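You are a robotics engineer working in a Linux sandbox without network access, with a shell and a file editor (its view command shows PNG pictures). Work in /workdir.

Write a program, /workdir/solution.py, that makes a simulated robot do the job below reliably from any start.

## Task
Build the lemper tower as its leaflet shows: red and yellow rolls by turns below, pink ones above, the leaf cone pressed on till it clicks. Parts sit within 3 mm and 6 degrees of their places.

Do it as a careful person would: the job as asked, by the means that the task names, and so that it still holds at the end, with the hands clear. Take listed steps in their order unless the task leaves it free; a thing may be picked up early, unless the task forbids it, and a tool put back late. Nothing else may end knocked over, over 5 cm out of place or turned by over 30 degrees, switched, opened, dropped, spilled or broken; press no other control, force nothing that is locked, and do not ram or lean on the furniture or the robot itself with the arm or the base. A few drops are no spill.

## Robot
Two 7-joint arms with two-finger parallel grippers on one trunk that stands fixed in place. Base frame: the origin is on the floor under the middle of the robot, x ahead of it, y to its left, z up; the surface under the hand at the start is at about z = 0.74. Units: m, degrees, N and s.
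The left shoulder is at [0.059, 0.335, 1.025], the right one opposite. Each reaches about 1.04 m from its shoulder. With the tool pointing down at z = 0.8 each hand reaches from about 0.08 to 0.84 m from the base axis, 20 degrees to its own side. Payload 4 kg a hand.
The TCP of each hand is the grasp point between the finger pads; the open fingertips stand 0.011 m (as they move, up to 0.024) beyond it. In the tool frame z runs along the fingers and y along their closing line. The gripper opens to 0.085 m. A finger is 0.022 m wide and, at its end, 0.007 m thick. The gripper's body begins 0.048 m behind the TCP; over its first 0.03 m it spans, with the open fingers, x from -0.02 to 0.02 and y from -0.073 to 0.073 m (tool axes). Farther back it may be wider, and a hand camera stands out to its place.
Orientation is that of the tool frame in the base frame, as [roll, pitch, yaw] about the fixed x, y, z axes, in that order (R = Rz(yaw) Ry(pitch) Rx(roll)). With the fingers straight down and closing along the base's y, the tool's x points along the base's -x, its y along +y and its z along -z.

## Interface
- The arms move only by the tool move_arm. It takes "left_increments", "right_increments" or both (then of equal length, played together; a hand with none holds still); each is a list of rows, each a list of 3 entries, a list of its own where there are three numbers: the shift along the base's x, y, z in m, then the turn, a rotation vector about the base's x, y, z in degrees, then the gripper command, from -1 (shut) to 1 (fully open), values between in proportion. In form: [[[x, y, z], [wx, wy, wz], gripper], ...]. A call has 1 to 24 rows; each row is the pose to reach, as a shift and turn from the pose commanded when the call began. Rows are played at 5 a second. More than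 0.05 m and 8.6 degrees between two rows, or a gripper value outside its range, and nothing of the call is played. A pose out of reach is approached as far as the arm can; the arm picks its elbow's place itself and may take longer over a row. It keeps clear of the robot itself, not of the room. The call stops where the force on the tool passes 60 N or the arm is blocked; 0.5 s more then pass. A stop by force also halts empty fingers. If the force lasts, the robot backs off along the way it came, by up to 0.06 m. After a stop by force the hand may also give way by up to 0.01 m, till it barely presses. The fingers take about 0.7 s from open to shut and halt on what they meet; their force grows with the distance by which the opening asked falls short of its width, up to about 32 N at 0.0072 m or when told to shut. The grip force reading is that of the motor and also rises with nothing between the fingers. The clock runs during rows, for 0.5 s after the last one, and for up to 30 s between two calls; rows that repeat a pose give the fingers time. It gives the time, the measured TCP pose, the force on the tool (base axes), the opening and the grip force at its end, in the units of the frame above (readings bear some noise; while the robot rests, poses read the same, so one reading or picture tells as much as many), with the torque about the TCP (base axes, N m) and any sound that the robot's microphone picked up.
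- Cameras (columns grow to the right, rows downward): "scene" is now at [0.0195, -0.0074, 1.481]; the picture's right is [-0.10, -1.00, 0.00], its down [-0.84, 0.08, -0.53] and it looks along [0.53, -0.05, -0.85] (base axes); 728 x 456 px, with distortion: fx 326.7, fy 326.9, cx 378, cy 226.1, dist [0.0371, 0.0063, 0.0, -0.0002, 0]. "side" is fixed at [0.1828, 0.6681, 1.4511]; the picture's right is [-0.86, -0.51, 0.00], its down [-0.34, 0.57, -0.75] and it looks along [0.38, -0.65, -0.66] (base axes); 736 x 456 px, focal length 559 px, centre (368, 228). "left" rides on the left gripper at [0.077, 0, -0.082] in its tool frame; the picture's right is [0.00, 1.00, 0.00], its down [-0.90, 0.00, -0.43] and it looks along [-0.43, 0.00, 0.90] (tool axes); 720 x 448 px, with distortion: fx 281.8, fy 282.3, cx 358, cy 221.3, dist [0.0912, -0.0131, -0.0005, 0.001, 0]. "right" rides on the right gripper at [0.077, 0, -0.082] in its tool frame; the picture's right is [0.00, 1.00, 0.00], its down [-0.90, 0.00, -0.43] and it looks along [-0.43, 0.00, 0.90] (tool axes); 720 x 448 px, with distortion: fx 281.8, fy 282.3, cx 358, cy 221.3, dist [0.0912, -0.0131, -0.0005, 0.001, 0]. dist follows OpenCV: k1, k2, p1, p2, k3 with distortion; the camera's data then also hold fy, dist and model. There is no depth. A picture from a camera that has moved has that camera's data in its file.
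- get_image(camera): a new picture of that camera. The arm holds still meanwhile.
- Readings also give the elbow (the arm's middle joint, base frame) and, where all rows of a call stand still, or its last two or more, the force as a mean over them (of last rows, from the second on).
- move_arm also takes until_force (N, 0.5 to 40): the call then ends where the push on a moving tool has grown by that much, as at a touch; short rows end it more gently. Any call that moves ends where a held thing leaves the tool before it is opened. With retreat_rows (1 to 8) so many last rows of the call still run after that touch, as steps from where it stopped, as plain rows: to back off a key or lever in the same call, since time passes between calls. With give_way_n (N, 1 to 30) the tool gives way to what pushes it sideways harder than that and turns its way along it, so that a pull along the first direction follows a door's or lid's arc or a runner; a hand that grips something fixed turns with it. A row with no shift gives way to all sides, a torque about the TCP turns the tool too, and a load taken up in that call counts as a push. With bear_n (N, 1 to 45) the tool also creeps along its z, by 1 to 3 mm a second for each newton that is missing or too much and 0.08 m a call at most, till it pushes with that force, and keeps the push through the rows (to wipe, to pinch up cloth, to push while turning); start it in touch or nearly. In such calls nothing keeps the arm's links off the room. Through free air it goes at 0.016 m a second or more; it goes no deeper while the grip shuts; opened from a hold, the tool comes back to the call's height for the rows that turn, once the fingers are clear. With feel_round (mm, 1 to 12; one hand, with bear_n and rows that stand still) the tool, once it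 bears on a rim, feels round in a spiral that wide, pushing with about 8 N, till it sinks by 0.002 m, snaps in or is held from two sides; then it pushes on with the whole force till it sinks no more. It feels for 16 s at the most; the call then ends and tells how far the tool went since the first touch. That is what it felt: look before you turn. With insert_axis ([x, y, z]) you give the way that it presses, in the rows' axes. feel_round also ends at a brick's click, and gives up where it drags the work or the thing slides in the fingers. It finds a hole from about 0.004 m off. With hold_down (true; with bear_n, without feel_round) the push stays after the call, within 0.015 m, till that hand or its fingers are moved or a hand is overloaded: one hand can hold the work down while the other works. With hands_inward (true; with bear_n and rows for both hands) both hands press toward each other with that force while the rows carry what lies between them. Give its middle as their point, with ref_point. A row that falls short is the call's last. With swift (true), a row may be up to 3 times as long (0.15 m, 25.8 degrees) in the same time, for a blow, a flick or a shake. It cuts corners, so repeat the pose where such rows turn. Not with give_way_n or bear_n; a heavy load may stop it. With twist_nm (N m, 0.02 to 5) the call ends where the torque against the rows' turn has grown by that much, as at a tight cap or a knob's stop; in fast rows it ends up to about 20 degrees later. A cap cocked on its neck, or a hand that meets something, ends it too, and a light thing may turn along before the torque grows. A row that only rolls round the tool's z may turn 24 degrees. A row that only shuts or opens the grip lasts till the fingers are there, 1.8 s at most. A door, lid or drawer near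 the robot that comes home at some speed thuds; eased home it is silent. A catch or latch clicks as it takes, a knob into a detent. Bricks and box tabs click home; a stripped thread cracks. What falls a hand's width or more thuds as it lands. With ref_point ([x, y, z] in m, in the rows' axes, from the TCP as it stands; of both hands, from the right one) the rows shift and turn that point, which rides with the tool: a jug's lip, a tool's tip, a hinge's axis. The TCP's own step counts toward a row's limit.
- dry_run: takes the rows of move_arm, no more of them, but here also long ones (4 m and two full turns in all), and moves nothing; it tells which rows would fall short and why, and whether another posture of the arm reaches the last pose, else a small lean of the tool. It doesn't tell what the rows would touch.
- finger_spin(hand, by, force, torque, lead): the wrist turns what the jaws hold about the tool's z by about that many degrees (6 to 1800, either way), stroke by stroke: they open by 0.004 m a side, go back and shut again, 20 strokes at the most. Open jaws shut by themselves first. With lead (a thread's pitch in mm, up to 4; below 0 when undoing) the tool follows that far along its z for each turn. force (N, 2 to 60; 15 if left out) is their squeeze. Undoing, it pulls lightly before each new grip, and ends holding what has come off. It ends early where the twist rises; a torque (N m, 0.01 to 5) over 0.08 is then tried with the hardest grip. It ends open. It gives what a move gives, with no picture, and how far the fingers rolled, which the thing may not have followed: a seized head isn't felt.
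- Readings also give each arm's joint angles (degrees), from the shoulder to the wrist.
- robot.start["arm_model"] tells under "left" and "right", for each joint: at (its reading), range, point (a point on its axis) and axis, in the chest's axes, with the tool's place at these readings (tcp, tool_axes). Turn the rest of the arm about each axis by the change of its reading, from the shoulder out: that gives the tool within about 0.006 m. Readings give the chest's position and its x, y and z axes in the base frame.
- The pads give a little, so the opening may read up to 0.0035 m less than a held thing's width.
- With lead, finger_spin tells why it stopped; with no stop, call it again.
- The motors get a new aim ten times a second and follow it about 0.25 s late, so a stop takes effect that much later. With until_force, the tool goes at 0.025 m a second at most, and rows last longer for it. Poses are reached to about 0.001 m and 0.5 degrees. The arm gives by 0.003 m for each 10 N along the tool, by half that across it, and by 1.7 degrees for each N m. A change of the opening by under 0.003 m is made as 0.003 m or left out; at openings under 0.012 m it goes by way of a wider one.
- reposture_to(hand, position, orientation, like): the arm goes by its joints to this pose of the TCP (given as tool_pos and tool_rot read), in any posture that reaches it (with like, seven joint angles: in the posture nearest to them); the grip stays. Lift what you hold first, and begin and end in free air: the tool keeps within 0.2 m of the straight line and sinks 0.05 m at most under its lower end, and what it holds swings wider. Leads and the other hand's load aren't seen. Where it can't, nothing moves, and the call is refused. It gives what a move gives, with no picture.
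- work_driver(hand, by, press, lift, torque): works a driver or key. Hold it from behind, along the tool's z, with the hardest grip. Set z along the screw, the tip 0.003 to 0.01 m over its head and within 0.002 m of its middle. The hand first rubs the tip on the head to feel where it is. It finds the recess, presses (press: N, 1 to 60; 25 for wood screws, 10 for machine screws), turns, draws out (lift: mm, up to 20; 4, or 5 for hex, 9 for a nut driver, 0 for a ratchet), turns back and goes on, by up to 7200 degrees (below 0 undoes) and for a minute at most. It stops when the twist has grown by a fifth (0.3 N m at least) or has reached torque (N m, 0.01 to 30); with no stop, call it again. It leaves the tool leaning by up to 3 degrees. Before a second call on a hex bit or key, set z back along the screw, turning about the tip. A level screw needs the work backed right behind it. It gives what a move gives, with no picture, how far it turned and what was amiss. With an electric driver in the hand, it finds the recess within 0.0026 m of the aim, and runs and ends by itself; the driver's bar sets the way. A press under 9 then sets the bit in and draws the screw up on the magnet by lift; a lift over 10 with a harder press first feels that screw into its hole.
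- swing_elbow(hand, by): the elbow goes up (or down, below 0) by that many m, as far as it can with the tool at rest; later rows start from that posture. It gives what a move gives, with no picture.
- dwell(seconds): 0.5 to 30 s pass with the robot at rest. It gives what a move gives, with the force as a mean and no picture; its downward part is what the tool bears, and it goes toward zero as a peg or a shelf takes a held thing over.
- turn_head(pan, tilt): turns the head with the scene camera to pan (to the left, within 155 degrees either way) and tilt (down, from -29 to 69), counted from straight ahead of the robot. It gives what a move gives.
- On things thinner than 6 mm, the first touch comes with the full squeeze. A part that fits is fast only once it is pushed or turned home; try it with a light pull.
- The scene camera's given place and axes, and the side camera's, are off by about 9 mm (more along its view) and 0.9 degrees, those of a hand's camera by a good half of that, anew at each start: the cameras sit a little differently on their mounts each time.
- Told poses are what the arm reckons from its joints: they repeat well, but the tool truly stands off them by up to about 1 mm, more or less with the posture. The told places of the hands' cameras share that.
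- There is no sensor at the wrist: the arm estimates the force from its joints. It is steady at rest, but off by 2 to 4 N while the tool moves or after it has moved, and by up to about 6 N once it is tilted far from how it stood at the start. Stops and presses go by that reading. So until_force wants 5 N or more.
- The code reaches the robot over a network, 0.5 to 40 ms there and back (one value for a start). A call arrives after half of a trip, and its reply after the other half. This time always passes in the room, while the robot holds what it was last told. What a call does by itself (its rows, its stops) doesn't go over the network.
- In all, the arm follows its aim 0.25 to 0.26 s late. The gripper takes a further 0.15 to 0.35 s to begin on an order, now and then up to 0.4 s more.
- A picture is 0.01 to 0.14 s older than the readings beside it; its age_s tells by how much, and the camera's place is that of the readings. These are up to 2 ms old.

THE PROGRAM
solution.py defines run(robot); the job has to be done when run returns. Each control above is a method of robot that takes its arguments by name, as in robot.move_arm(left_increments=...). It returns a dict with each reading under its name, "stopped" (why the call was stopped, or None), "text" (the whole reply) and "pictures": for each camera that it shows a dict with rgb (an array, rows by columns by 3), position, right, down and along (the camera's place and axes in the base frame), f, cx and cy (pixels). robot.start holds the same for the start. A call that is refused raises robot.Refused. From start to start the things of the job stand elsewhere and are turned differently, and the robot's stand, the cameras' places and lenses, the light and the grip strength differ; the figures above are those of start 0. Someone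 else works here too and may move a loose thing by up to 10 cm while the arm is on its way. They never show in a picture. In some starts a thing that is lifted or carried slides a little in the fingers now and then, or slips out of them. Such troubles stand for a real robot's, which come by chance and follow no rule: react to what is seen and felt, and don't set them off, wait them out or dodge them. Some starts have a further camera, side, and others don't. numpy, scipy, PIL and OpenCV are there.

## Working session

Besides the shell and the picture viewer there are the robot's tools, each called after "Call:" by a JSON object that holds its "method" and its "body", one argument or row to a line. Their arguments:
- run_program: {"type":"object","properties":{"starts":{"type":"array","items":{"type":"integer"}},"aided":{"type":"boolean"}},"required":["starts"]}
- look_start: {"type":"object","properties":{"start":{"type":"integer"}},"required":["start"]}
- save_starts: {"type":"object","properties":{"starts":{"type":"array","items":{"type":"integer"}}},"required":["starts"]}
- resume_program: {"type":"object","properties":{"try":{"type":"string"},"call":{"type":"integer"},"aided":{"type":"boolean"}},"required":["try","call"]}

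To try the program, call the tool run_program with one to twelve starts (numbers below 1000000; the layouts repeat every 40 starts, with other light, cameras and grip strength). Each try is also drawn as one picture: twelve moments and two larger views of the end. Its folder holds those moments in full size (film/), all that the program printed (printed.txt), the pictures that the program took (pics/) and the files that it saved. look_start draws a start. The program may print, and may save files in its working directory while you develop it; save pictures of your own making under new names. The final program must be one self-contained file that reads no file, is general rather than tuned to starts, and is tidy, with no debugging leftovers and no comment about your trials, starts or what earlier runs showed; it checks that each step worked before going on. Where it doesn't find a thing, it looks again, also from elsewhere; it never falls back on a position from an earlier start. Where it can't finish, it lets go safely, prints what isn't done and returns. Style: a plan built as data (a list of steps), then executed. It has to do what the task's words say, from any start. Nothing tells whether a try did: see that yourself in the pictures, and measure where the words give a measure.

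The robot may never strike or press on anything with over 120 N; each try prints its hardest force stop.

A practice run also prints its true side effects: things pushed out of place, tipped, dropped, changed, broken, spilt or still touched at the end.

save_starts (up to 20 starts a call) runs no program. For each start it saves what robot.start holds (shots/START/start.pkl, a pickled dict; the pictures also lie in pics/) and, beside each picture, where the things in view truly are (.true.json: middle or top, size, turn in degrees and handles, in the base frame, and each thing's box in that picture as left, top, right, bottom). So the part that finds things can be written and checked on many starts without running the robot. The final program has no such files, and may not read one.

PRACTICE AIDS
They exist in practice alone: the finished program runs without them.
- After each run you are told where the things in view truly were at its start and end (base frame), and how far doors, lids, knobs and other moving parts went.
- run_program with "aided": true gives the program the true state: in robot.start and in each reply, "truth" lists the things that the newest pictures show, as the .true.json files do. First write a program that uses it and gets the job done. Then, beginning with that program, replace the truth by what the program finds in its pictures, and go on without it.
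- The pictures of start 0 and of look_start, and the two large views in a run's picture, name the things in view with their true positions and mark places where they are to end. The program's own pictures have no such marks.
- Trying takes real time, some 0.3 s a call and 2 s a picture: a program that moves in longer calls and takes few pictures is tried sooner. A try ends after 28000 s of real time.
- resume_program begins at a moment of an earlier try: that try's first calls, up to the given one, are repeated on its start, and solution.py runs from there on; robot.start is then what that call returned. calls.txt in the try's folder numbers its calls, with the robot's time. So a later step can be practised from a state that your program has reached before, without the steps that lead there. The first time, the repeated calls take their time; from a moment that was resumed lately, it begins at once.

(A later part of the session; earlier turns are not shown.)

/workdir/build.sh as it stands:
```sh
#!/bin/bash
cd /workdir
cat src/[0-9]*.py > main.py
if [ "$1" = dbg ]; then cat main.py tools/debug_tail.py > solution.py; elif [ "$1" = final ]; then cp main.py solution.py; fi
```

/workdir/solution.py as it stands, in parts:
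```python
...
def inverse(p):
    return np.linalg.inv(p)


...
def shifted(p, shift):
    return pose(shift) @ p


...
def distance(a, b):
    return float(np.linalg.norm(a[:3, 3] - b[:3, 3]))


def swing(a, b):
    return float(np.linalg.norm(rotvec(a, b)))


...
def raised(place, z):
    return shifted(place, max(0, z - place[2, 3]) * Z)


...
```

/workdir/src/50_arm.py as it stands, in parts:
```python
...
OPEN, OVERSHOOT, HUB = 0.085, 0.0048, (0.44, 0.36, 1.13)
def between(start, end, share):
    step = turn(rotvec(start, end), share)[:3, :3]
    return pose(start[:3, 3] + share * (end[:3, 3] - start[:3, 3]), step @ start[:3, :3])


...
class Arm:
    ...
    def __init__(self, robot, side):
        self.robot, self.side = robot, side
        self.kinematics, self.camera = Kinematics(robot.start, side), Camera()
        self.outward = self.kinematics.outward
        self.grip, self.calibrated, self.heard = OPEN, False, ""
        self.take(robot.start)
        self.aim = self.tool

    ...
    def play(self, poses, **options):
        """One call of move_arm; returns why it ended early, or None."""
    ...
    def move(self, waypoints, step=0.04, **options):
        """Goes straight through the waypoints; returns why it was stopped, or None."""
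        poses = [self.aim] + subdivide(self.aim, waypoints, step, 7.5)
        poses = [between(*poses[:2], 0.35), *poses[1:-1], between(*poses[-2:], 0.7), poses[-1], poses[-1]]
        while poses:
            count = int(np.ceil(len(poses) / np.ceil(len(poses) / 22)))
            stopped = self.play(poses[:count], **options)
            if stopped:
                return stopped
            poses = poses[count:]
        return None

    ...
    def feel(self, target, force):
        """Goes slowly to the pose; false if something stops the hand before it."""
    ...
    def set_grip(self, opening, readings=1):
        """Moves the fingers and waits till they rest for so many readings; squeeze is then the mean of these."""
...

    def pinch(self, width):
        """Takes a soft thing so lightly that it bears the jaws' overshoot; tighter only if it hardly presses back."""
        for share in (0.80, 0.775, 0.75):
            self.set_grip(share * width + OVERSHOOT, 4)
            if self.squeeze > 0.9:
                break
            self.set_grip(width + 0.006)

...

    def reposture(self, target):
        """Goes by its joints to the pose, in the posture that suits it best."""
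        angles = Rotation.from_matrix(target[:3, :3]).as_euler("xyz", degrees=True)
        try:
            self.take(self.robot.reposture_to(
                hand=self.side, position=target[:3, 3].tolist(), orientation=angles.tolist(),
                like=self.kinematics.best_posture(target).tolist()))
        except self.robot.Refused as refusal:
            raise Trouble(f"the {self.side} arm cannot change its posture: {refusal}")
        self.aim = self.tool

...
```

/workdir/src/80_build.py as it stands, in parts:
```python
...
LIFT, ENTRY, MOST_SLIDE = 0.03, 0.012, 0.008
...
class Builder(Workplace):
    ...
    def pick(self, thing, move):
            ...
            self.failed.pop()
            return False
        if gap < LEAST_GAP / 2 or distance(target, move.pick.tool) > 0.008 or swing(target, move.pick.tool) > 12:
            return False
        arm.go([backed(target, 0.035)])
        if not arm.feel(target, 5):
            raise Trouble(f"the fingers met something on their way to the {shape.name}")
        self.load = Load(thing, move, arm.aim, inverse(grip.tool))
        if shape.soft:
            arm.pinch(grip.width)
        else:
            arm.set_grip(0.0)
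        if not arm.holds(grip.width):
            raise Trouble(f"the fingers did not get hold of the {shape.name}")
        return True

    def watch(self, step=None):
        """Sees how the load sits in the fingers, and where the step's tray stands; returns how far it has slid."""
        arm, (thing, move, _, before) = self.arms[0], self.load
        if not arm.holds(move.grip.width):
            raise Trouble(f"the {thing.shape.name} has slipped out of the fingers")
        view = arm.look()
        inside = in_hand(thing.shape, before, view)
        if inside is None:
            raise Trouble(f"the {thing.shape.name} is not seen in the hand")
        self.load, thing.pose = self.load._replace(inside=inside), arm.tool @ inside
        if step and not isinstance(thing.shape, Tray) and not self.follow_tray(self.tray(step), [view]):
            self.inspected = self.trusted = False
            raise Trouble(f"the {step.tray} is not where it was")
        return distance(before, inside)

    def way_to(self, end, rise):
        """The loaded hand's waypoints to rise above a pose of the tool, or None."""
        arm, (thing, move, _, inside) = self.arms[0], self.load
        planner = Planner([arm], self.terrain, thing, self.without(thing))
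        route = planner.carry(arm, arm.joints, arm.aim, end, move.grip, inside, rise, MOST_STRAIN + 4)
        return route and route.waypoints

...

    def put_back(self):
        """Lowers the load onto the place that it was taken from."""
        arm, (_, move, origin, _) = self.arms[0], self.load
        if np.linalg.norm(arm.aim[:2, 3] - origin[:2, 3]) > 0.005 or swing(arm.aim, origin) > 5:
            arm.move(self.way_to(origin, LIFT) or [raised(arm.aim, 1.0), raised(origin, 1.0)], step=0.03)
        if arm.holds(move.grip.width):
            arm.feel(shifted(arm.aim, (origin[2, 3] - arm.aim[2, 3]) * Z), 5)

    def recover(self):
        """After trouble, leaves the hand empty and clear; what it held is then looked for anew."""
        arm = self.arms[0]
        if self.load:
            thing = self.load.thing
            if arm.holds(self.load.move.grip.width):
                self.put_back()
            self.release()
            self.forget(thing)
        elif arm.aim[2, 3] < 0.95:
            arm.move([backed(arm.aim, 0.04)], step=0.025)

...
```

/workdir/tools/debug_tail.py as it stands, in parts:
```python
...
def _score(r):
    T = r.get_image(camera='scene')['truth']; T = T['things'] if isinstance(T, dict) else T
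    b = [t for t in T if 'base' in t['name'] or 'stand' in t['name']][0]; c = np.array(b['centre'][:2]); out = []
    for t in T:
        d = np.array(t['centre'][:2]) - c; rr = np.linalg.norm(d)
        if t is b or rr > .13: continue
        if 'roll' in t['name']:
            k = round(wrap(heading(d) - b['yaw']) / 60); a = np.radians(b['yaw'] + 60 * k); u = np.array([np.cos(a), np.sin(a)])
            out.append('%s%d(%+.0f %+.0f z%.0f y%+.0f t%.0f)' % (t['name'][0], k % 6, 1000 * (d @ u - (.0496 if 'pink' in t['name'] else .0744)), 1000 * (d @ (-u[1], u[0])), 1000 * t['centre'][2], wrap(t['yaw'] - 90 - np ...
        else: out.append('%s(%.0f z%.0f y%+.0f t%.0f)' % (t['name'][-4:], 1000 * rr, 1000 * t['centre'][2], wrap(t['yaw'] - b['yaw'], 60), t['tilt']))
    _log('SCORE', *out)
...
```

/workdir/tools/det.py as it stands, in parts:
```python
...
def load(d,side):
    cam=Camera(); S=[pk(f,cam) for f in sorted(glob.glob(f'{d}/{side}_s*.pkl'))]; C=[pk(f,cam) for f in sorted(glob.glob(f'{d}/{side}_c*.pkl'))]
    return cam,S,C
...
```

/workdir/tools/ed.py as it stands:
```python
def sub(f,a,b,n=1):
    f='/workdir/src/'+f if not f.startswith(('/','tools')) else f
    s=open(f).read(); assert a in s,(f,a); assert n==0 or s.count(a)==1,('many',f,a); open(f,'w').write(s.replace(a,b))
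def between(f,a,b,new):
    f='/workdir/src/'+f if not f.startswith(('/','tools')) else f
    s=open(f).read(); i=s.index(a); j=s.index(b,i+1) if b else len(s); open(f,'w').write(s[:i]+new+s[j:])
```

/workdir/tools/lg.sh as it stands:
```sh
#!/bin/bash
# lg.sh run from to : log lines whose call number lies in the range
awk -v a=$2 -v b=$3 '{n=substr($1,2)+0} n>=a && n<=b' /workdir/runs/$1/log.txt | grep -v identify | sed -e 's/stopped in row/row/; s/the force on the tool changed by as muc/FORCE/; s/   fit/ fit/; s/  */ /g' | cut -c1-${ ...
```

```bash
cd /workdir; cp -r src src_bak5; for s in 7 22 3 4; do echo "== $s"; grep -E 'SCORE' runs/031_start$s/log.txt | cut -c1-420; grep -E 'set_grip' runs/031_start$s/log.txt | awk '$5<0.0365 && $5>0.03 {printf "%s/%s ", $5*1000, $7} END {print ""}'; done; grep -E '!!|choose|forget|SLID' runs/031_start4/log.txt | cut -c1-150
```

```text
== 7
[372 p101] SCORE acer(0 z790 y+5 t0) tier(1 z843 y+1 t0) r0(-10 +37 z778 y+29 t0) y5(-11 +37 z778 y+30 t0) r5(-9 -37 z778 y-31 t0) y4(-9 -38 z778 y-30 t0) r3(-10 -37 z778 y-30 t0) y2(-9 -37 z778 y-30 t0) p0(-6 -24 z843 y-28 t0) p4(-7 -24 z843 y-29 t0) p2(-6 -24 z843 y-29 t0) cone(0 z905 y+16 t0)
35.6/0.9 34.4/1.5 35.6/1.1 34.8/1.5 35.6/1.3 36/1.0 36/1.0 34.8/1.8 35.6/1.0 
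== 22
[480 p112] SCORE acer(1 z790 y+10 t0) tier(1 z843 y+0 t0) r3(-10 -37 z778 y-29 t0) y2(-10 -37 z778 y-30 t0) r5(-9 -36 z778 y-29 t0) y0(-9 -37 z778 y-30 t0) r0(-9 +37 z778 y+30 t0) y4(-9 -37 z778 y-30 t0) p5(-6 +24 z843 y+29 t0) p4(-7 -24 z843 y-30 t0) p2(-7 -24 z843 y-29 t0) cone(0 z905 y-15 t0)
35.6/1.2 36.1/1.1 36.1/1.2 34.8/2.0 35.2/1.5 35.6/1.1 35.6/1.6 35.6/0.1 34.8/0.1 33.7/0.1 35.6/1.5 35.6/0.9 35.2/0.9 35.2/1.1 35.2/1.0 35.6/1.4 35.6/0.4 33.7/1.4 
== 3
[461 p113] SCORE acer(0 z790 y-16 t0) tier(0 z843 y-1 t0) r0(-10 -37 z778 y-30 t0) y1(-9 -37 z778 y-30 t0) r3(-10 +37 z778 y+29 t0) y4(-9 +37 z778 y+30 t0) r1(-10 +37 z778 y+30 t0) y3(-9 -38 z778 y-30 t0) p4(-6 +23 z843 y+29 t0) p0(-6 +24 z843 y+29 t0) p2(-7 +24 z843 y+29 t0) cone(0 z905 y+15 t0)
35.7/0.8 34.8/1.6 35.7/1.2 36/0.8 35.1/1.0 35.7/1.1 36/0.8 34.8/1.7 36/1.1 36/1.0 36/1.3 35.7/1.6 34.8/0.1 35.7/1.1 36/1.0 35.7/1.1 
== 4
[573 p142] SCORE acer(1 z790 y-7 t180) tier(1 z843 y+0 t0) r4(-9 +37 z778 y+29 t0) y5(-9 +36 z778 y+29 t0) r2(-10 +37 z778 y+29 t0) y3(-8 +37 z778 y+30 t0) r1(-10 -37 z778 y-31 t0) y2(-10 -37 z778 y-31 t0) p2(-5 -26 z843 y-30 t0) p0(-6 -25 z843 y-30 t0) p3(-7 +24 z843 y+29 t0) cone(0 z905 y+15 t0)
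35.5/1.3 34.8/1.9 35.5/1.1 34.8/1.3 35.5/1.1 35.5/1.2 34.8/1.5 35.2/1.4 35.5/1.1 34.8/1.6 35.2/1.4 35.5/1.2 35.5/1.3 34/2.2 35.2/1.2 35.2/1.3 
[45 p20] choose == red roll left cost 3.3 w38 (0.625 0.408 0.781 lean 0 cam 2)->(0.660 0.116 0.794 lean 0 cam 60) 
[61 p23] in_hand SLID red roll d[0.6 0.3 4.5] r[-0.  -0.4  0.1] share 0.73
[69 p25] choose == red roll left cost 1.3 w38 (0.707 0.323 0.781 lean 0 cam -4)->(0.550 0.054 0.794 lean 0 cam 180) 
[81 p27] !! Trouble: the left arm was stopped: stopped in row 11 (left hand): the held thing left the tool; the commanded pose is now the measured one
[86 p27] forget red roll(0.7083 0.3233 0.7659 t0.5 h85.8)
[95 p30] choose == red roll left cost 1.3 w38 (0.541 0.236 0.781 lean 1 cam 3)->(0.550 0.054 0.794 lean 0 cam 180) 
[118 p35] choose == red roll left cost 1.4 w38 (0.708 0.323 0.782 lean 0 cam -4)->(0.659 -0.010 0.793 lean 0 cam -60) 
[131 p37] !! Trouble: the left arm was stopped: stopped in row 12 (left hand): the held thing left the tool; the commanded pose is now the measured on
[139 p37] forget red roll(0.6772 0.1135 0.7992 t0.2 h50.9)
[147 p40] choose == red roll left cost 47.9 w38 (0.701 0.104 0.807 lean 38 cam 149)->(0.445 0.193 0.765 lean 60 cam -90) STAGE tilt 180
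[161 p43] !! Trouble: the left arm was stopped: stopped in row 9 (left hand): the held thing left the tool; the commanded pose is now the measured one
[166 p43] forget red roll(0.7098 0.0941 0.7949 t83.5 h-130.4)
[173 p46] choose == red roll left cost 15.7 w38 (0.699 0.106 0.804 lean 54 cam -32)->(0.445 0.169 0.768 lean 45 cam -90) STAGE tilt 0
[197 p51] choose == red roll left cost 1.4 w38 (0.446 0.180 0.773 lean 1 cam -90)->(0.659 -0.010 0.793 lean 0 cam -60) 
[199 p52] choose == red roll left cost 33.8 w60 (0.451 0.181 0.767 lean 31 cam -0)->(0.445 0.170 0.766 lean 60 cam 90) STAGE tilt 90
[212 p55] in_hand SLID red roll d[-1.7 -0.5  4.2] r[-0.1 -0.   0.1] share 0.66
[215 p56] in_hand SLID red roll d[-3.6  0.9  5. ] r[0.2 0.1 0.1] share 0.81
[225 p59] choose == red roll left cost 17.4 w60 (0.444 0.190 0.765 lean 61 cam -89)->(0.437 -0.075 0.768 lean 30 cam -120) STAGE tilt 0
[229 p60] forget red roll(0.4444 0.1796 0.7597 t91.0 h68.9)
[237 p63] choose == red roll left cost 17.6 w60 (0.438 0.145 0.765 lean 61 cam -90)->(0.437 -0.075 0.768 lean 30 cam -120) STAGE tilt 0
[249 p65] in_hand SLID red roll d[-2.7 -0.8  3.1] r[-0.2 -0.1 -0.1] share 0.75
[260 p68] choose == red roll left cost 1.4 w38 (0.440 -0.071 0.772 lean 0 cam -30)->(0.659 -0.010 0.793 lean 0 cam -60) 
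[271 p70] in_hand SLID red roll d[ 0.3 -0.6  3. ] r[ 0.   0.1 -0.8] share 0.60
[281 p73] choose == yellow roll left cost 1.4 w38 (0.624 0.237 0.781 lean 1 cam 3)->(0.697 0.053 0.793 lean 0 cam -0) 
[302 p78] choose == yellow roll left cost 1.5 w38 (0.680 0.463 0.781 lean 1 cam 6)->(0.587 0.117 0.793 lean 0 cam 120) 
[325 p83] choose == yellow roll left cost 1.9 w38 (0.489 0.343 0.778 lean 13 cam 11)->(0.586 -0.009 0.793 lean 0 cam -120) 
[348 p88] choose == spacer left cost 7.0 w25 (0.527 -0.388 0.772 lean 43 cam 89)->(0.623 0.066 0.817 lean 40 cam -90) 
[357 p90] in_hand SLID spacer d[2.7 0.5 6.3] r[ 0.1 -1.1  0.3] share 0.90
[371 p93] choose == upper tier left cost 2.7 w25 (0.618 -0.184 0.795 lean 20 cam -20)->(0.620 0.055 0.864 lean 20 cam -20) 
[379 p96] choose == upper tier left cost 2.7 w25 (0.618 -0.184 0.795 lean 20 cam -20)->(0.620 0.055 0.864 lean 20 cam -20) 
[389 p98] !! Trouble: the left arm was stopped: stopped in row 5 (left hand): the held thing left the tool; the commanded pose is now the measured one
[392 p98] forget upper tier(0.6221 -0.1541 0.8383 t0.3 h119.7)
[403 p101] choose == upper tier right cost 1.1 w25 (0.620 -0.185 0.792 lean 0 cam 57)->(0.623 0.053 0.863 lean 0 cam 180) 
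[424 p107] choose == pink roll left cost 3.7 w38 (0.544 0.476 0.781 lean 3 cam -18)->(0.673 0.053 0.860 lean 0 cam 0) 
[442 p111] in_hand SLID pink roll d[-0.2  0.2  5.5] r[-0.1  0.2  0.4] share 0.73
[452 p114] choose == pink roll left cost 1.7 w38 (0.706 0.237 0.782 lean 1 cam 2)->(0.601 0.096 0.860 lean 0 cam -60) 
[476 p119] choose == pink roll left cost 1.7 w38 (0.593 0.310 0.781 lean 0 cam -68)->(0.599 0.013 0.859 lean 0 cam -120) 
[490 p122] !! Trouble: the left arm was stopped: stopped in row 5 (left hand): the held thing left the tool; the commanded pose is now the measured on
[495 p122] forget pink roll(0.5936 0.3119 0.7660 t0.5 h21.5)
[503 p125] choose == pink roll left cost 2.4 w38 (0.594 0.311 0.787 lean 0 cam -69)->(0.599 0.011 0.865 lean 0 cam -120) 
[515 p127] in_hand SLID pink roll d[-0.3 -0.8  2.9] r[-0.1 -0.2 -0.2] share 0.72
[528 p130] choose == cone right cost 8.6 w40 (0.653 -0.402 0.769 lean 36 cam 61)->(0.613 0.052 0.887 lean 55 cam 0) 
[540 p133] choose == cone right cost 6.5 w40 (0.653 -0.402 0.769 lean 36 cam 61)->(0.614 0.053 0.886 lean 55 cam 0) 
[551 p136] in_hand SLID cone d[-1.3  0.3  2.8] r[-0.1 -2.2 -0.9] share 0.91
[572 p141] !! The tower is built.
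```

```bash
cd /workdir; tools/lg.sh 031_start22 222 242 170 | grep -v -E 'TRUE (red|pink|upper|bamboo|leaf)'; grep -E '!!|choose|forget|SLID' runs/031_start22/log.txt | cut -c1-150
```

```text
[222 p56] set_grip op 0.0436 squeeze 0.0
[227 p56] set_grip op 0.0348 squeeze 0.1
[229 p56] set_grip op 0.0436 squeeze 0.0
[234 p56] set_grip op 0.0337 squeeze 0.1
[236 p56] set_grip op 0.0436 squeeze 0.1
[239 p56] set_grip op 0.0436 squeeze 0.1
[239 p56] !! Trouble: the fingers did not get hold of the yellow roll.
[242 p56] set_grip op 0.0436 squeeze 0.1
[46 p20] choose == red roll right cost 1.4 w38 (0.549 0.108 0.781 lean 1 cam -93)->(0.668 -0.032 0.794 lean 0 cam 59) 
[69 p25] choose == red roll left cost 3.4 w38 (0.610 0.311 0.781 lean 2 cam 79)->(0.557 -0.094 0.794 lean 0 cam 179) 
[95 p30] choose == red roll left cost 10.9 w38 (0.716 0.190 0.782 lean 4 cam -8)->(0.455 0.040 0.773 lean 0 cam -90) STAGE tilt 0
[118 p35] choose == red roll right cost 3.3 w38 (0.455 0.041 0.772 lean 0 cam 90)->(0.665 -0.158 0.793 lean 0 cam -61) 
[143 p40] choose == yellow roll right cost 9.6 w38 (0.516 0.243 0.781 lean 15 cam 17)->(0.458 0.073 0.772 lean 15 cam 150) STAGE tilt 0
[165 p45] choose == yellow roll right cost 1.4 w38 (0.454 0.075 0.772 lean 0 cam 150)->(0.704 -0.097 0.794 lean 0 cam -1) 
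[176 p47] in_hand SLID yellow roll d[0.1 0.1 5.5] r[ 0.   0.2 -0.2] share 0.67
[187 p50] choose == yellow roll right cost 3.1 w38 (0.637 0.100 0.786 lean 15 cam 83)->(0.593 -0.026 0.799 lean 15 cam -61) 
[209 p55] choose == yellow roll left cost 10.9 w38 (0.708 0.310 0.782 lean 2 cam -81)->(0.455 0.075 0.773 lean 0 cam -90) STAGE tilt 0
[239 p56] !! Trouble: the fingers did not get hold of the yellow roll.
[245 p56] forget yellow roll(0.7106 0.3119 0.7659 t1.2 h8.7)
[253 p59] choose == yellow roll right cost 8.0 w38 (0.633 0.249 0.784 lean 31 cam 94)->(0.587 -0.165 0.796 lean 30 cam 59) 
[278 p64] choose == spacer right cost 2.6 w25 (0.509 -0.495 0.803 lean 29 cam 145)->(0.629 -0.103 0.816 lean 30 cam 89) 
[296 p69] choose == upper tier right cost 1.1 w25 (0.626 -0.334 0.793 lean 0 cam 119)->(0.630 -0.095 0.863 lean 0 cam -1) 
[304 p72] choose == upper tier right cost 1.1 w25 (0.626 -0.334 0.793 lean 0 cam -61)->(0.630 -0.095 0.863 lean 0 cam 179) 
[315 p75] in_hand SLID upper tier d[0.8 0.6 4.4] r[-0.1  0.3  5.3] share 0.86
[324 p78] choose == pink roll right cost 3.3 w38 (0.710 0.086 0.786 lean 14 cam 1)->(0.674 -0.096 0.864 lean 15 cam -1) 
[364 p85] choose == pink roll right cost 3.5 w38 (0.626 0.177 0.786 lean 20 cam -1)->(0.605 -0.048 0.865 lean 15 cam -61) 
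[376 p87] in_hand SLID pink roll d[-3.3  0.   3.9] r[ 0.  -6.  -0.5] share 0.62
[386 p90] choose == pink roll right cost 3.9 w38 (0.525 0.324 0.785 lean 15 cam 66)->(0.601 -0.141 0.864 lean 15 cam 59) 
[416 p95] choose == cone right cost 15.4 w40 (0.711 -0.531 0.779 lean 2 cam -105)->(0.545 -0.593 0.773 lean 3 cam -90) STAGE tilt 108
[435 p100] choose == cone right cost 7.9 w40 (0.546 -0.585 0.769 lean 44 cam 90)->(0.618 -0.096 0.883 lean 65 cam -1) 
[444 p103] choose == cone right cost 8.0 w40 (0.546 -0.585 0.769 lean 44 cam 90)->(0.619 -0.095 0.884 lean 65 cam -1) 
[454 p106] in_hand SLID cone d[-0.8  0.1  2.9] r[-0.  -0.3 -0.2] share 0.76
[479 p111] !! The tower is built.
```

```bash
cd /workdir; sed -i "s/k = round(wrap(heading(d) - b\['yaw'\]) \/ 60); a = np.radians(b\['yaw'\] + 60 \* k)/k = round(wrap(heading(d) - b['yaw'] - 30) \/ 60); a = np.radians(b['yaw'] + 30 + 60 * k)/" tools/debug_tail.py; f() { tools/lg.sh 031_start4 $1 $2 165 | grep -v -E "TRUE ($3|upper|bamboo|leaf)|fit#.* base"; echo; }; f 72 86 'yellow|pink'; f 121 141 'yellow|pink';  f 482 495 'yellow|red'
```

```text
[73 p26] move {'until_force': 5} [0.7077, 0.3238, 0.7815] F [0.3, -0.4, 1.8] op 0.0525 0.0 
[78 p26] set_grip op 0.0348 squeeze 1.9
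[79 p26] TRUE red party roll [0.708, 0.323, 0.796] yaw -94.0 tilt 0
[80 p27] fit#23 red roll 1 v1 d[ 0. 0.3 -2.1] r[0.1 0.5 0.3] share 0.58 
[81 p27] TRUE red party roll [0.664, 0.249, 0.842] yaw -143.0 tilt 1
[81 p27] move {} [0.6644, 0.2489, 0.8627] F [1.2, -0.1, 1.0] op 0.0344 2.0 row 11 (left hand): the held thing left the tool; the comma 
[81 p27] !! Trouble: the left arm was stopped: row 11 (left hand): the held thing left the tool; the commanded pose is now the measured one.
[82 p27] TRUE red party roll [0.707, 0.323, 0.79] yaw -95.0 tilt 0
[83 p27] move {'until_force': 5} [0.7082, 0.3229, 0.7835] F [0.7, -0.6, 0.5] op 0.0344 1.7 row 6 (left hand): FORCEh 
[85 p27] set_grip op 0.0525 squeeze 0.1
[86 p27] forget red roll(0.7083 0.3233 0.7659 t0.5 h85.8)

[121 p36] fit#32 red roll 1 v1 d[-0.6 0.1 -1.5] r[ 0.4 -0.1 -0.6] share 0.81 
[121 p36] recognise red roll (0.7079 0.3233 0.7649 t0.6 h85.6) merit 0.77 band 1.00
[123 p36] move {'until_force': 5} [0.7077, 0.3228, 0.7814] F [0.9, 0.3, 0.9] op 0.0525 0.1 
[128 p36] set_grip op 0.0348 squeeze 1.3
[130 p37] fit#33 red roll 1 v1 d[ 0.2 0.2 -1.8] r[-0. 0.1 0.7] share 0.64 
[131 p37] TRUE red party roll [0.677, 0.114, 0.903] yaw -130.0 tilt 0
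[131 p37] move {} [0.6767, 0.1139, 0.9239] F [1.0, 0.1, 0.4] op 0.0348 1.1 row 12 (left hand): the held thing left the tool; the comma 
[131 p37] !! Trouble: the left arm was stopped: row 12 (left hand): the held thing left the tool; the commanded pose is now the measured one.
[132 p37] move {} [0.6768, 0.114, 0.9238] F [1.0, 0.2, 0.4] op 0.0348 1.7 row 1 (left hand): the held thing left the tool; the comman 
[133 p37] TRUE red party roll [0.678, 0.113, 0.813] yaw -130.0 tilt 6
[133 p37] move {'until_force': 5} [0.6768, 0.1143, 0.8284] F [0.8, 0.2, 0.2] op 0.0348 1.0 row 13 (left hand): FORCE 
[134 p37] TRUE red party roll [0.682, 0.109, 0.812] yaw -129.0 tilt 30
[134 p37] move {'until_force': 5} [0.6773, 0.1135, 0.8225] F [0.6, -0.5, 0.1] op 0.0348 1.1 row 3 (left hand): FORCEh 
[135 p37] TRUE red party roll [0.659, 0.117, 0.778] yaw -31.0 tilt 0
[135 p37] TRUE red party roll [0.682, 0.109, 0.807] yaw -129.0 tilt 31
[135 p37] move {'until_force': 5} [0.6763, 0.1137, 0.8176] F [-0.1, 0.1, 0.2] op 0.0348 1.2 row 3 (left hand): FORCEh 
[136 p37] move {'until_force': 5} [0.6768, 0.1134, 0.8163] F [2.1, 0.9, 0.1] op 0.0348 1.8 row 3 (left hand): FORCEh 
[137 p37] TRUE red party roll [0.707, 0.096, 0.795] yaw -128.0 tilt 83
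[138 p37] set_grip op 0.0514 squeeze 0.0
[139 p37] forget red roll(0.6772 0.1135 0.7992 t0.2 h50.9)

[485 p120] set_grip op 0.0340 squeeze 2.2
[486 p120] TRUE pink party roll [0.593, 0.311, 0.796] yaw 21.0 tilt 0
[487 p121] fit#147 pink roll 1 v1 d[ 0.4 0.8 -2.3] r[0.3 0.1 0.2] share 0.72 
[488 p121] TRUE pink party roll [0.598, 0.012, 0.932] yaw -30.0 tilt 0
[489 p122] fit#148 pink roll 1 v1 d[0. 0.5 0.4] r[-0.2 0.1 0.1] share 0.69 
[489 p122] fit#149 upper tier 3 v1 d[ 0.2 -1.9 -0.5] r[0. 0. 0.3] share 0.67 
[490 p122] TRUE pink party roll [0.598, 0.012, 0.872] yaw -31.0 tilt 0
[490 p122] move {} [0.5981, 0.0128, 0.8904] F [0.9, 1.0, 1.2] op 0.034 1.5 row 5 (left hand): the held thing left the tool; the comman 
[490 p122] !! Trouble: the left arm was stopped: row 5 (left hand): the held thing left the tool; the commanded pose is now the measured one.
[491 p122] TRUE pink party roll [0.593, 0.311, 0.792] yaw 21.0 tilt 0
[492 p122] move {'until_force': 5} [0.5936, 0.311, 0.7833] F [-0.8, 0.1, 3.7] op 0.034 1.9 
[494 p122] set_grip op 0.0522 squeeze 0.0
[495 p122] forget pink roll(0.5936 0.3119 0.7660 t0.5 h21.5)
```

```bash
cd /workdir; cat > /tmp/e2.py <<'E'
import sys; sys.path.insert(0,'tools')
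from ed import *
A,B='50_arm.py','80_build.py'
sub(A,'''        """Goes straight through the waypoints; returns why it was stopped, or None."""
''','''        """Goes straight through the waypoints, also if its load slides; returns why it was stopped, or None."""
''')
sub(A,'''        while poses:
            count = int(np.ceil(len(poses) / np.ceil(len(poses) / 22)))
            stopped = self.play(poses[:count], **options)
            if stopped:
                return stopped
''','''        slides = 0
        while poses:
            count = int(np.ceil(len(poses) / np.ceil(len(poses) / 22)))
            stopped = self.play(poses[:count], **options)
            if stopped:
                slides += 1
                if "left the tool" not in stopped or slides > 6 or not self.holds(3):
                    return stopped
                count = int(np.argmin([distance(self.tool, p) + swing(self.tool, p) / 200 for p in poses[:count]]))
''')
between(A,'    def pinch(self, width):','    def reposture(','''    def grasp(self, width, soft):
        """Takes a soft thing so lightly that it bears the jaws' overshoot; tighter only if it hardly presses back."""
        self.width = width
        if not soft:
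            return self.set_grip(0.0)
        for share in (0.80, 0.775, 0.75):
            self.set_grip(share * width + OVERSHOOT, 4)
            if self.squeeze > 0.9:
                break
            self.set_grip(width + 0.006)

    def holds(self, readings=0):
        """Whether the fingers press on the thing that they took; a faint squeeze is read anew."""
        if readings or self.squeeze < 0.6:
            self.set_grip(self.grip, readings or 3)
        return 0.7 * self.width < self.opening < 1.15 * self.width and self.squeeze > 0.35

''')
sub(A,'self.grip, self.calibrated, self.heard = OPEN, False, ""','self.grip, self.width, self.calibrated, self.heard = OPEN, 0.0, False, ""')
sub(B,'''        if shape.soft:
            arm.pinch(grip.width)
        else:
            arm.set_grip(0.0)
        if not arm.holds(grip.width):''','''        arm.grasp(grip.width, shape.soft)
        if not arm.holds():''')
sub(B,'''        arm, (thing, move, _, before) = self.arms[0], self.load
        if not arm.holds(move.grip.width):''','''        arm, (thing, _, _, before) = self.arms[0], self.load
        if not arm.holds():''')
between(B,'    def put_back(self):','    def recover(self):','''    def put_back(self):
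        """Lowers the load onto the place that it was taken from."""
        arm, origin = self.arms[0], self.load.origin
        for _ in range(3):
            if arm.holds() and (np.linalg.norm(arm.aim[:2, 3] - origin[:2, 3]) > 0.005 or swing(arm.aim, origin) > 5):
                arm.move(self.way_to(origin, LIFT) or [raised(arm.aim, 1.0), raised(origin, 1.0)], step=0.03)
        if arm.holds():
            slid = (arm.aim @ self.load.inside)[2, 3] - (arm.aim @ inverse(self.load.move.grip.tool))[2, 3]
            arm.feel(shifted(arm.aim, (origin[2, 3] - arm.aim[2, 3] - min(slid, 0)) * Z), 5)

''')
sub(B,'''            if arm.holds(self.load.move.grip.width):
                self.put_back()
''','''            self.put_back()
''')
E
python3 /tmp/e2.py && ./build.sh dbg && python3 -c "import ast;ast.parse(open('solution.py').read())"; grep -n "holds(" src/80_build.py src/50_arm.py
```

```text
src/80_build.py:161:        if not arm.holds():
src/80_build.py:168:        if not arm.holds():
src/80_build.py:311:            if arm.holds() and (np.linalg.norm(arm.aim[:2, 3] - origin[:2, 3]) > 0.005 or swing(arm.aim, origin) > 5):
src/80_build.py:313:        if arm.holds():
src/50_arm.py:170:                if "left the tool" not in stopped or slides > 6 or not self.holds(3):
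src/50_arm.py:222:    def holds(self, readings=0):
```

Call:
{"method": "run_program", "body": {
  "starts": [25,28,31,34,38,6,14,37],
  "aided": true
}}

```text
start 25: the program ran to its end; ended at 688 s after 372 calls; force stops 0; side effects: none; picture: runs/032_start25/film.png
truly, at the start (base frame, m): tower base middle [0.524, 0.044, 0.816], turned -90.0 degrees; bamboo spacer middle [0.418, -0.382, 0.778], turned 139.0 degrees; upper tier middle [0.426, -0.228, 0.773], turned 117.0 degrees; red party roll middle [0.431, 0.22, 0.766], turned -123.0 degrees; yellow party roll middle [0.441, 0.313, 0.766], turned -94.0 degrees; red party roll middle [0.484, 0.392, 0.766], turned 3.0 degrees; yellow party roll middle [0.542, 0.481, 0.765], turned -57.0 degrees; red party roll middle [0.607, 0.314, 0.766], turned -94.0 degrees; yellow party roll middle [0.524, 0.229, 0.766], turned -88.0 degrees; pink party roll middle [0.408, 0.433, 0.766], turned -108.0 degrees; pink party roll middle [0.524, 0.314, 0.766], turned -94.0 degrees; pink party roll middle [0.607, 0.229, 0.766], turned -88.0 degrees; leaf cone middle [0.657, -0.41, 0.753], turned -71.0 degrees; tower parts board middle [0.524, 0.044, 0.744], turned -90.0 degrees
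truly, at the end (base frame, m): tower base middle [0.524, 0.044, 0.816], turned -90.0 degrees; bamboo spacer middle [0.524, 0.043, 0.79], turned 138.0 degrees; upper tier middle [0.524, 0.043, 0.843], turned 30.0 degrees; red party roll middle [0.561, 0.108, 0.778], turned -30.0 degrees; yellow party roll middle [0.486, 0.109, 0.778], turned 30.0 degrees; red party roll middle [0.562, -0.022, 0.778], turned 30.0 degrees; yellow party roll middle [0.487, -0.021, 0.778], turned 150.0 degrees; red party roll middle [0.449, 0.044, 0.778], turned 90.0 degrees; yellow party roll middle [0.6, 0.044, 0.778], turned -90.0 degrees; pink party roll middle [0.499, 0.0, 0.843], turned 150.0 degrees; pink party roll middle [0.5, 0.086, 0.843], turned -150.0 degrees; pink party roll middle [0.575, 0.044, 0.843], turned -89.0 degrees; leaf cone middle [0.524, 0.044, 0.905], turned 105.0 degrees
[371] The tower is built.
pics 99 real 923s

start 28: the program ran to its end; ended at 790 s after 430 calls; force stops 0; side effects: none; picture: runs/032_start28/film.png
truly, at the start (base frame, m): tower base middle [0.561, -0.063, 0.816], turned -1.0 degrees; bamboo spacer middle [0.505, -0.423, 0.778], turned -35.0 degrees; upper tier middle [0.596, -0.289, 0.773], turned -92.0 degrees; red party roll middle [0.525, 0.138, 0.766], turned -89.0 degrees; yellow party roll middle [0.528, 0.223, 0.766], turned -96.0 degrees; red party roll middle [0.613, 0.306, 0.766], turned -90.0 degrees; yellow party roll middle [0.725, 0.329, 0.766], turned 121.0 degrees; red party roll middle [0.694, 0.218, 0.766], turned -96.0 degrees; yellow party roll middle [0.608, 0.136, 0.766], turned -90.0 degrees; pink party roll middle [0.597, 0.369, 0.766], turned 98.0 degrees; pink party roll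 middle [0.611, 0.221, 0.766], turned -96.0 degrees; pink party roll middle [0.691, 0.133, 0.766], turned -90.0 degrees; leaf cone middle [0.638, -0.49, 0.759], turned -173.0 degrees; tower parts board middle [0.603, -0.049, 0.744], turned -92.0 degrees
truly, at the end (base frame, m): tower base middle [0.561, -0.063, 0.816], turned -1.0 degrees; bamboo spacer middle [0.561, -0.064, 0.79], turned 55.0 degrees; upper tier middle [0.561, -0.064, 0.843], turned 179.0 degrees; red party roll middle [0.562, 0.011, 0.778], turned -2.0 degrees; yellow party roll middle [0.497, -0.025, 0.778], turned 59.0 degrees; red party roll middle [0.496, -0.1, 0.778], turned 118.0 degrees; yellow party roll middle [0.559, -0.139, 0.778], turned -2.0 degrees; red party roll middle [0.625, -0.102, 0.778], turned -122.0 degrees; yellow party roll middle [0.627, -0.027, 0.778], turned -61.0 degrees; pink party roll middle [0.559, -0.114, 0.843], turned 0.0 degrees; pink party roll middle [0.605, -0.04, 0.843], turned -61.0 degrees; pink party roll middle [0.519, -0.039, 0.843], turned -121.0 degrees; leaf cone middle [0.561, -0.063, 0.905], turned -107.0 degrees
[257] Trouble: the pink roll has slid in the fingers.
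[337] Trouble: the upper tier is not where it was.
[429] The tower is built.
pics 110 real 984s

start 31: the program ran to its end; ended at 690 s after 374 calls; force stops 0; side effects: none; picture: runs/032_start31/film.png
truly, at the start (base frame, m): tower base middle [0.424, -0.002, 0.816], turned -89.0 degrees; bamboo spacer middle [0.491, -0.474, 0.752], turned 2.0 degrees; upper tier middle [0.303, -0.318, 0.773], turned -52.0 degrees; red party roll middle [0.301, 0.165, 0.766], turned 22.0 degrees; yellow party roll middle [0.317, 0.245, 0.766], turned 119.0 degrees; red party roll middle [0.401, 0.423, 0.766], turned 107.0 degrees; yellow party roll middle [0.499, 0.419, 0.766], turned 63.0 degrees; red party roll middle [0.533, 0.255, 0.766], turned 81.0 degrees; yellow party roll middle [0.421, 0.183, 0.766], turned -87.0 degrees; pink party roll middle [0.313, 0.352, 0.766], turned 23.0 degrees; pink party roll middle [0.426, 0.281, 0.766], turned -115.0 degrees; pink party roll middle [0.498, 0.155, 0.766], turned 106.0 degrees; leaf cone middle [0.535, -0.406, 0.762], turned 143.0 degrees; tower parts board middle [0.424, -0.002, 0.744], turned -89.0 degrees; tower leaflet middle [0.755, 0.106, 0.873], turned -88.0 degrees
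truly, at the end (base frame, m): tower base middle [0.424, -0.002, 0.816], turned -89.0 degrees; bamboo spacer middle [0.424, -0.001, 0.79], turned -150.0 degrees; upper tier middle [0.425, -0.002, 0.843], turned 151.0 degrees; red party roll middle [0.46, 0.063, 0.778], turned -30.0 degrees; yellow party roll middle [0.389, -0.067, 0.778], turned -29.0 degrees; red party roll middle [0.463, -0.066, 0.778], turned 31.0 degrees; yellow party roll middle [0.385, 0.063, 0.778], turned -148.0 degrees; red party roll middle [0.35, -0.004, 0.778], turned 91.0 degrees; yellow party roll middle [0.5, -0.001, 0.778], turned -89.0 degrees; pink party roll middle [0.476, 0.0, 0.843], turned -89.0 degrees; pink party roll middle [0.401, -0.046, 0.843], turned 150.0 degrees; pink party roll middle [0.399, 0.04, 0.843], turned 31.0 degrees; leaf cone middle [0.424, -0.002, 0.905], turned -72.0 degrees; drip pan middle [0.569, -0.685, 0.75], turned -90.0 degrees; sieve disc middle [0.545, -0.535, 0.75], turned -90.0 degrees
[373] The tower is built.
pics 101 real 889s

start 34: the program ran to its end; ended at 778 s after 401 calls; force stops 0; side effects: none; picture: runs/032_start34/film.png
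truly, at the start (base frame, m): tower base middle [0.606, 0.097, 0.816], turned -88.0 degrees; bamboo spacer middle [0.447, -0.072, 0.752], turned -88.0 degrees; upper tier middle [0.614, -0.143, 0.773], turned -88.0 degrees; red party roll middle [0.509, 0.293, 0.766], turned 81.0 degrees; yellow party roll middle [0.514, 0.364, 0.766], turned -92.0 degrees; red party roll middle [0.611, 0.444, 0.766], turned 128.0 degrees; yellow party roll middle [0.642, 0.523, 0.766], turned 110.0 degrees; red party roll middle [0.68, 0.37, 0.766], turned -92.0 degrees; yellow party roll middle [0.599, 0.282, 0.766], turned -86.0 degrees; pink party roll middle [0.522, 0.437, 0.766], turned -20.0 degrees; pink party roll middle [0.597, 0.367, 0.766], turned -92.0 degrees; pink party roll middle [0.69, 0.305, 0.766], turned 69.0 degrees; leaf cone middle [0.706, -0.308, 0.762], turned 147.0 degrees; tower parts board middle [0.606, 0.097, 0.744], turned -88.0 degrees
truly, at the end (base frame, m): tower base middle [0.607, 0.097, 0.816], turned -88.0 degrees; bamboo spacer middle [0.608, 0.097, 0.79], turned -175.0 degrees; upper tier middle [0.607, 0.097, 0.843], turned -88.0 degrees; red party roll middle [0.642, 0.163, 0.778], turned 151.0 degrees; yellow party roll middle [0.572, 0.031, 0.778], turned 151.0 degrees; red party roll middle [0.531, 0.095, 0.778], turned -88.0 degrees; yellow party roll middle [0.567, 0.162, 0.778], turned -148.0 degrees; red party roll middle [0.647, 0.035, 0.778], turned -148.0 degrees; yellow party roll middle [0.683, 0.1, 0.778], turned -88.0 degrees; pink party roll middle [0.658, 0.099, 0.843], turned -90.0 degrees; pink party roll middle [0.583, 0.053, 0.843], turned 152.0 degrees; pink party roll middle [0.581, 0.14, 0.843], turned 32.0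 degrees; leaf cone middle [0.607, 0.097, 0.905], turned -164.0 degrees
[81] Trouble: there is no way to carry the red roll as it is held.
[400] The tower is built.
pics 101 real 987s

start 38: the program ran to its end; ended at 725 s after 382 calls; force stops 0; side effects: none; picture: runs/032_start38/film.png
truly, at the start (base frame, m): tower base middle [0.517, 0.069, 0.816], turned -98.0 degrees; bamboo spacer middle [0.465, -0.331, 0.778], turned 146.0 degrees; upper tier middle [0.536, -0.175, 0.773], turned -92.0 degrees; red party roll middle [0.448, 0.25, 0.766], turned -161.0 degrees; yellow party roll middle [0.443, 0.342, 0.766], turned 62.0 degrees; red party roll middle [0.566, 0.484, 0.766], turned -9.0 degrees; yellow party roll middle [0.637, 0.417, 0.766], turned -89.0 degrees; red party roll middle [0.655, 0.328, 0.766], turned 169.0 degrees; yellow party roll middle [0.549, 0.25, 0.766], turned -90.0 degrees; pink party roll middle [0.443, 0.482, 0.766], turned 67.0 degrees; pink party roll middle [0.551, 0.335, 0.766], turned -96.0 degrees; pink party roll middle [0.632, 0.247, 0.766], turned -90.0 degrees; leaf cone middle [0.598, -0.363, 0.765], turned -92.0 degrees; tower parts board middle [0.543, 0.065, 0.744], turned -92.0 degrees
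truly, at the end (base frame, m): tower base middle [0.517, 0.069, 0.816], turned -98.0 degrees; bamboo spacer middle [0.518, 0.069, 0.79], turned -38.0 degrees; upper tier middle [0.517, 0.068, 0.843], turned 141.0 degrees; red party roll middle [0.563, 0.127, 0.778], turned -38.0 degrees; yellow party roll middle [0.471, 0.01, 0.778], turned -39.0 degrees; red party roll middle [0.546, 0.0, 0.778], turned -158.0 degrees; yellow party roll middle [0.591, 0.058, 0.778], turned -98.0 degrees; red party roll middle [0.443, 0.08, 0.778], turned -99.0 degrees; yellow party roll middle [0.49, 0.138, 0.778], turned 22.0 degrees; pink party roll middle [0.485, 0.028, 0.843], turned -40.0 degrees; pink party roll middle [0.499, 0.115, 0.843], turned -159.0 degrees; pink party roll middle [0.566, 0.061, 0.843], turned -98.0 degrees; leaf cone middle [0.517, 0.069, 0.905], turned -146.0 degrees
[247] Trouble: the left arm was stopped: stopped in row 4 (left hand): the held thing left the tool; the commanded pose is now the measured one.
[381] The tower is built.
pics 102 real 929s

start 6: the program ran to its end; ended at 667 s after 378 calls; force stops 0; side effects: none; picture: runs/032_start6/film.png
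truly, at the start (base frame, m): tower base middle [0.562, 0.107, 0.816], turned -89.0 degrees; bamboo spacer middle [0.619, -0.268, 0.778], turned 88.0 degrees; upper tier middle [0.439, -0.255, 0.772], turned 97.0 degrees; red party roll middle [0.475, 0.29, 0.766], turned -86.0 degrees; yellow party roll middle [0.447, 0.355, 0.766], turned 125.0 degrees; red party roll middle [0.531, 0.457, 0.766], turned -61.0 degrees; yellow party roll middle [0.652, 0.506, 0.766], turned 71.0 degrees; red party roll middle [0.639, 0.379, 0.766], turned -93.0 degrees; yellow party roll middle [0.558, 0.292, 0.766], turned -87.0 degrees; pink party roll middle [0.438, 0.466, 0.766], turned -59.0 degrees; pink party roll middle [0.556, 0.377, 0.766], turned -93.0 degrees; pink party roll middle [0.641, 0.294, 0.766], turned -87.0 degrees; leaf cone middle [0.629, -0.366, 0.753], turned -103.0 degrees; tower parts board middle [0.562, 0.107, 0.744], turned -89.0 degrees
truly, at the end (base frame, m): tower base middle [0.562, 0.107, 0.816], turned -89.0 degrees; bamboo spacer middle [0.562, 0.107, 0.79], turned 58.0 degrees; upper tier middle [0.561, 0.107, 0.843], turned -89.0 degrees; red party roll middle [0.597, 0.172, 0.778], turned -28.0 degrees; yellow party roll middle [0.523, 0.172, 0.778], turned -149.0 degrees; red party roll middle [0.486, 0.106, 0.778], turned 91.0 degrees; yellow party roll middle [0.525, 0.042, 0.778], turned -29.0 degrees; red party roll middle [0.6, 0.043, 0.778], turned -149.0 degrees; yellow party roll middle [0.637, 0.109, 0.778], turned -89.0 degrees; pink party roll middle [0.611, 0.109, 0.843], turned -89.0 degrees; pink party roll middle [0.538, 0.063, 0.843], turned 151.0 degrees; pink party roll middle [0.535, 0.149, 0.843], turned -149.0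 degrees; leaf cone middle [0.562, 0.107, 0.905], turned -74.0 degrees
[289] Trouble: the left arm was stopped: stopped in row 6 (left hand): the held thing left the tool; the commanded pose is now the measured one.
[377] The tower is built.
pics 94 real 848s

start 14: the program ran to its end; ended at 661 s after 366 calls; force stops 0; side effects: none; picture: runs/032_start14/film.png
truly, at the start (base frame, m): tower base middle [0.51, -0.091, 0.816], turned -92.0 degrees; bamboo spacer middle [0.381, -0.422, 0.778], turned -179.0 degrees; upper tier middle [0.503, -0.331, 0.773], turned -92.0 degrees; red party roll middle [0.431, 0.097, 0.766], turned -89.0 degrees; yellow party roll middle [0.446, 0.17, 0.766], turned -15.0 degrees; red party roll middle [0.487, 0.271, 0.766], turned 165.0 degrees; yellow party roll middle [0.554, 0.327, 0.766], turned 163.0 degrees; red party roll middle [0.601, 0.232, 0.766], turned 27.0 degrees; yellow party roll middle [0.514, 0.094, 0.766], turned -90.0 degrees; pink party roll middle [0.403, 0.29, 0.766], turned 147.0 degrees; pink party roll middle [0.517, 0.179, 0.766], turned -96.0 degrees; pink party roll middle [0.597, 0.092, 0.766], turned -90.0 degrees; leaf cone middle [0.6, -0.552, 0.757], turned -55.0 degrees; tower parts board middle [0.51, -0.091, 0.744], turned -92.0 degrees; tower leaflet middle [0.765, 0.126, 0.873], turned -92.0 degrees; sieve disc middle [0.645, -0.635, 0.75], turned -90.0 degrees
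truly, at the end (base frame, m): tower base middle [0.511, -0.06, 0.816], turned -91.0 degrees; bamboo spacer middle [0.51, -0.06, 0.79], turned 158.0 degrees; upper tier middle [0.51, -0.061, 0.843], turned 149.0 degrees; red party roll middle [0.55, 0.004, 0.778], turned -32.0 degrees; yellow party roll middle [0.474, 0.007, 0.778], turned 29.0 degrees; red party roll middle [0.437, -0.058, 0.778], turned 88.0 degrees; yellow party roll middle [0.587, -0.063, 0.778], turned 88.0 degrees; red party roll middle [0.547, -0.127, 0.778], turned 28.0 degrees; yellow party roll middle [0.472, -0.124, 0.778], turned 148.0 degrees; pink party roll middle [0.483, -0.104, 0.843], turned -31.0 degrees; pink party roll middle [0.488, -0.018, 0.843], turned -152.0 degrees; pink party roll middle [0.561, -0.063, 0.843], turned -92.0 degrees; leaf cone middle [0.511, -0.06, 0.905], turned 103.0 degrees
[365] The tower is built.
pics 99 real 865s

start 37: the program ran to its end; ended at 695 s after 370 calls; force stops 0; side effects: none; picture: runs/032_start37/film.png
truly, at the start (base frame, m): tower base middle [0.545, 0.045, 0.816], turned -89.0 degrees; bamboo spacer middle [0.444, -0.348, 0.778], turned 83.0 degrees; upper tier middle [0.548, -0.195, 0.773], turned -89.0 degrees; red party roll middle [0.449, 0.222, 0.766], turned -109.0 degrees; yellow party roll middle [0.441, 0.347, 0.766], turned -120.0 degrees; red party roll middle [0.539, 0.4, 0.766], turned -87.0 degrees; yellow party roll middle [0.615, 0.443, 0.766], turned -11.0 degrees; red party roll middle [0.692, 0.38, 0.757], turned 155.0 degrees; yellow party roll middle [0.542, 0.23, 0.766], turned -87.0 degrees; pink party roll middle [0.432, 0.418, 0.766], turned 44.0 degrees; pink party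 roll middle [0.54, 0.315, 0.766], turned -93.0 degrees; pink party roll middle [0.641, 0.267, 0.766], turned 129.0 degrees; leaf cone middle [0.687, -0.428, 0.753], turned -103.0 degrees; tower parts board middle [0.545, 0.045, 0.744], turned -89.0 degrees
truly, at the end (base frame, m): tower base middle [0.545, 0.045, 0.816], turned -89.0 degrees; bamboo spacer middle [0.544, 0.045, 0.79], turned -160.0 degrees; upper tier middle [0.545, 0.046, 0.843], turned -89.0 degrees; red party roll middle [0.581, 0.11, 0.778], turned -29.0 degrees; yellow party roll middle [0.509, -0.02, 0.778], turned 151.0 degrees; red party roll middle [0.47, 0.044, 0.778], turned 91.0 degrees; yellow party roll middle [0.505, 0.11, 0.778], turned 31.0 degrees; red party roll middle [0.583, -0.02, 0.778], turned 31.0 degrees; yellow party roll middle [0.619, 0.046, 0.778], turned -90.0 degrees; pink party roll middle [0.52, 0.002, 0.843], turned -29.0 degrees; pink party roll middle [0.595, 0.045, 0.843], turned -89.0 degrees; pink party roll middle [0.519, 0.088, 0.843], turned 31.0 degrees; leaf cone middle [0.545, 0.045, 0.905], turned -134.0 degrees
[369] The tower is built.
pics 96 real 881s
```

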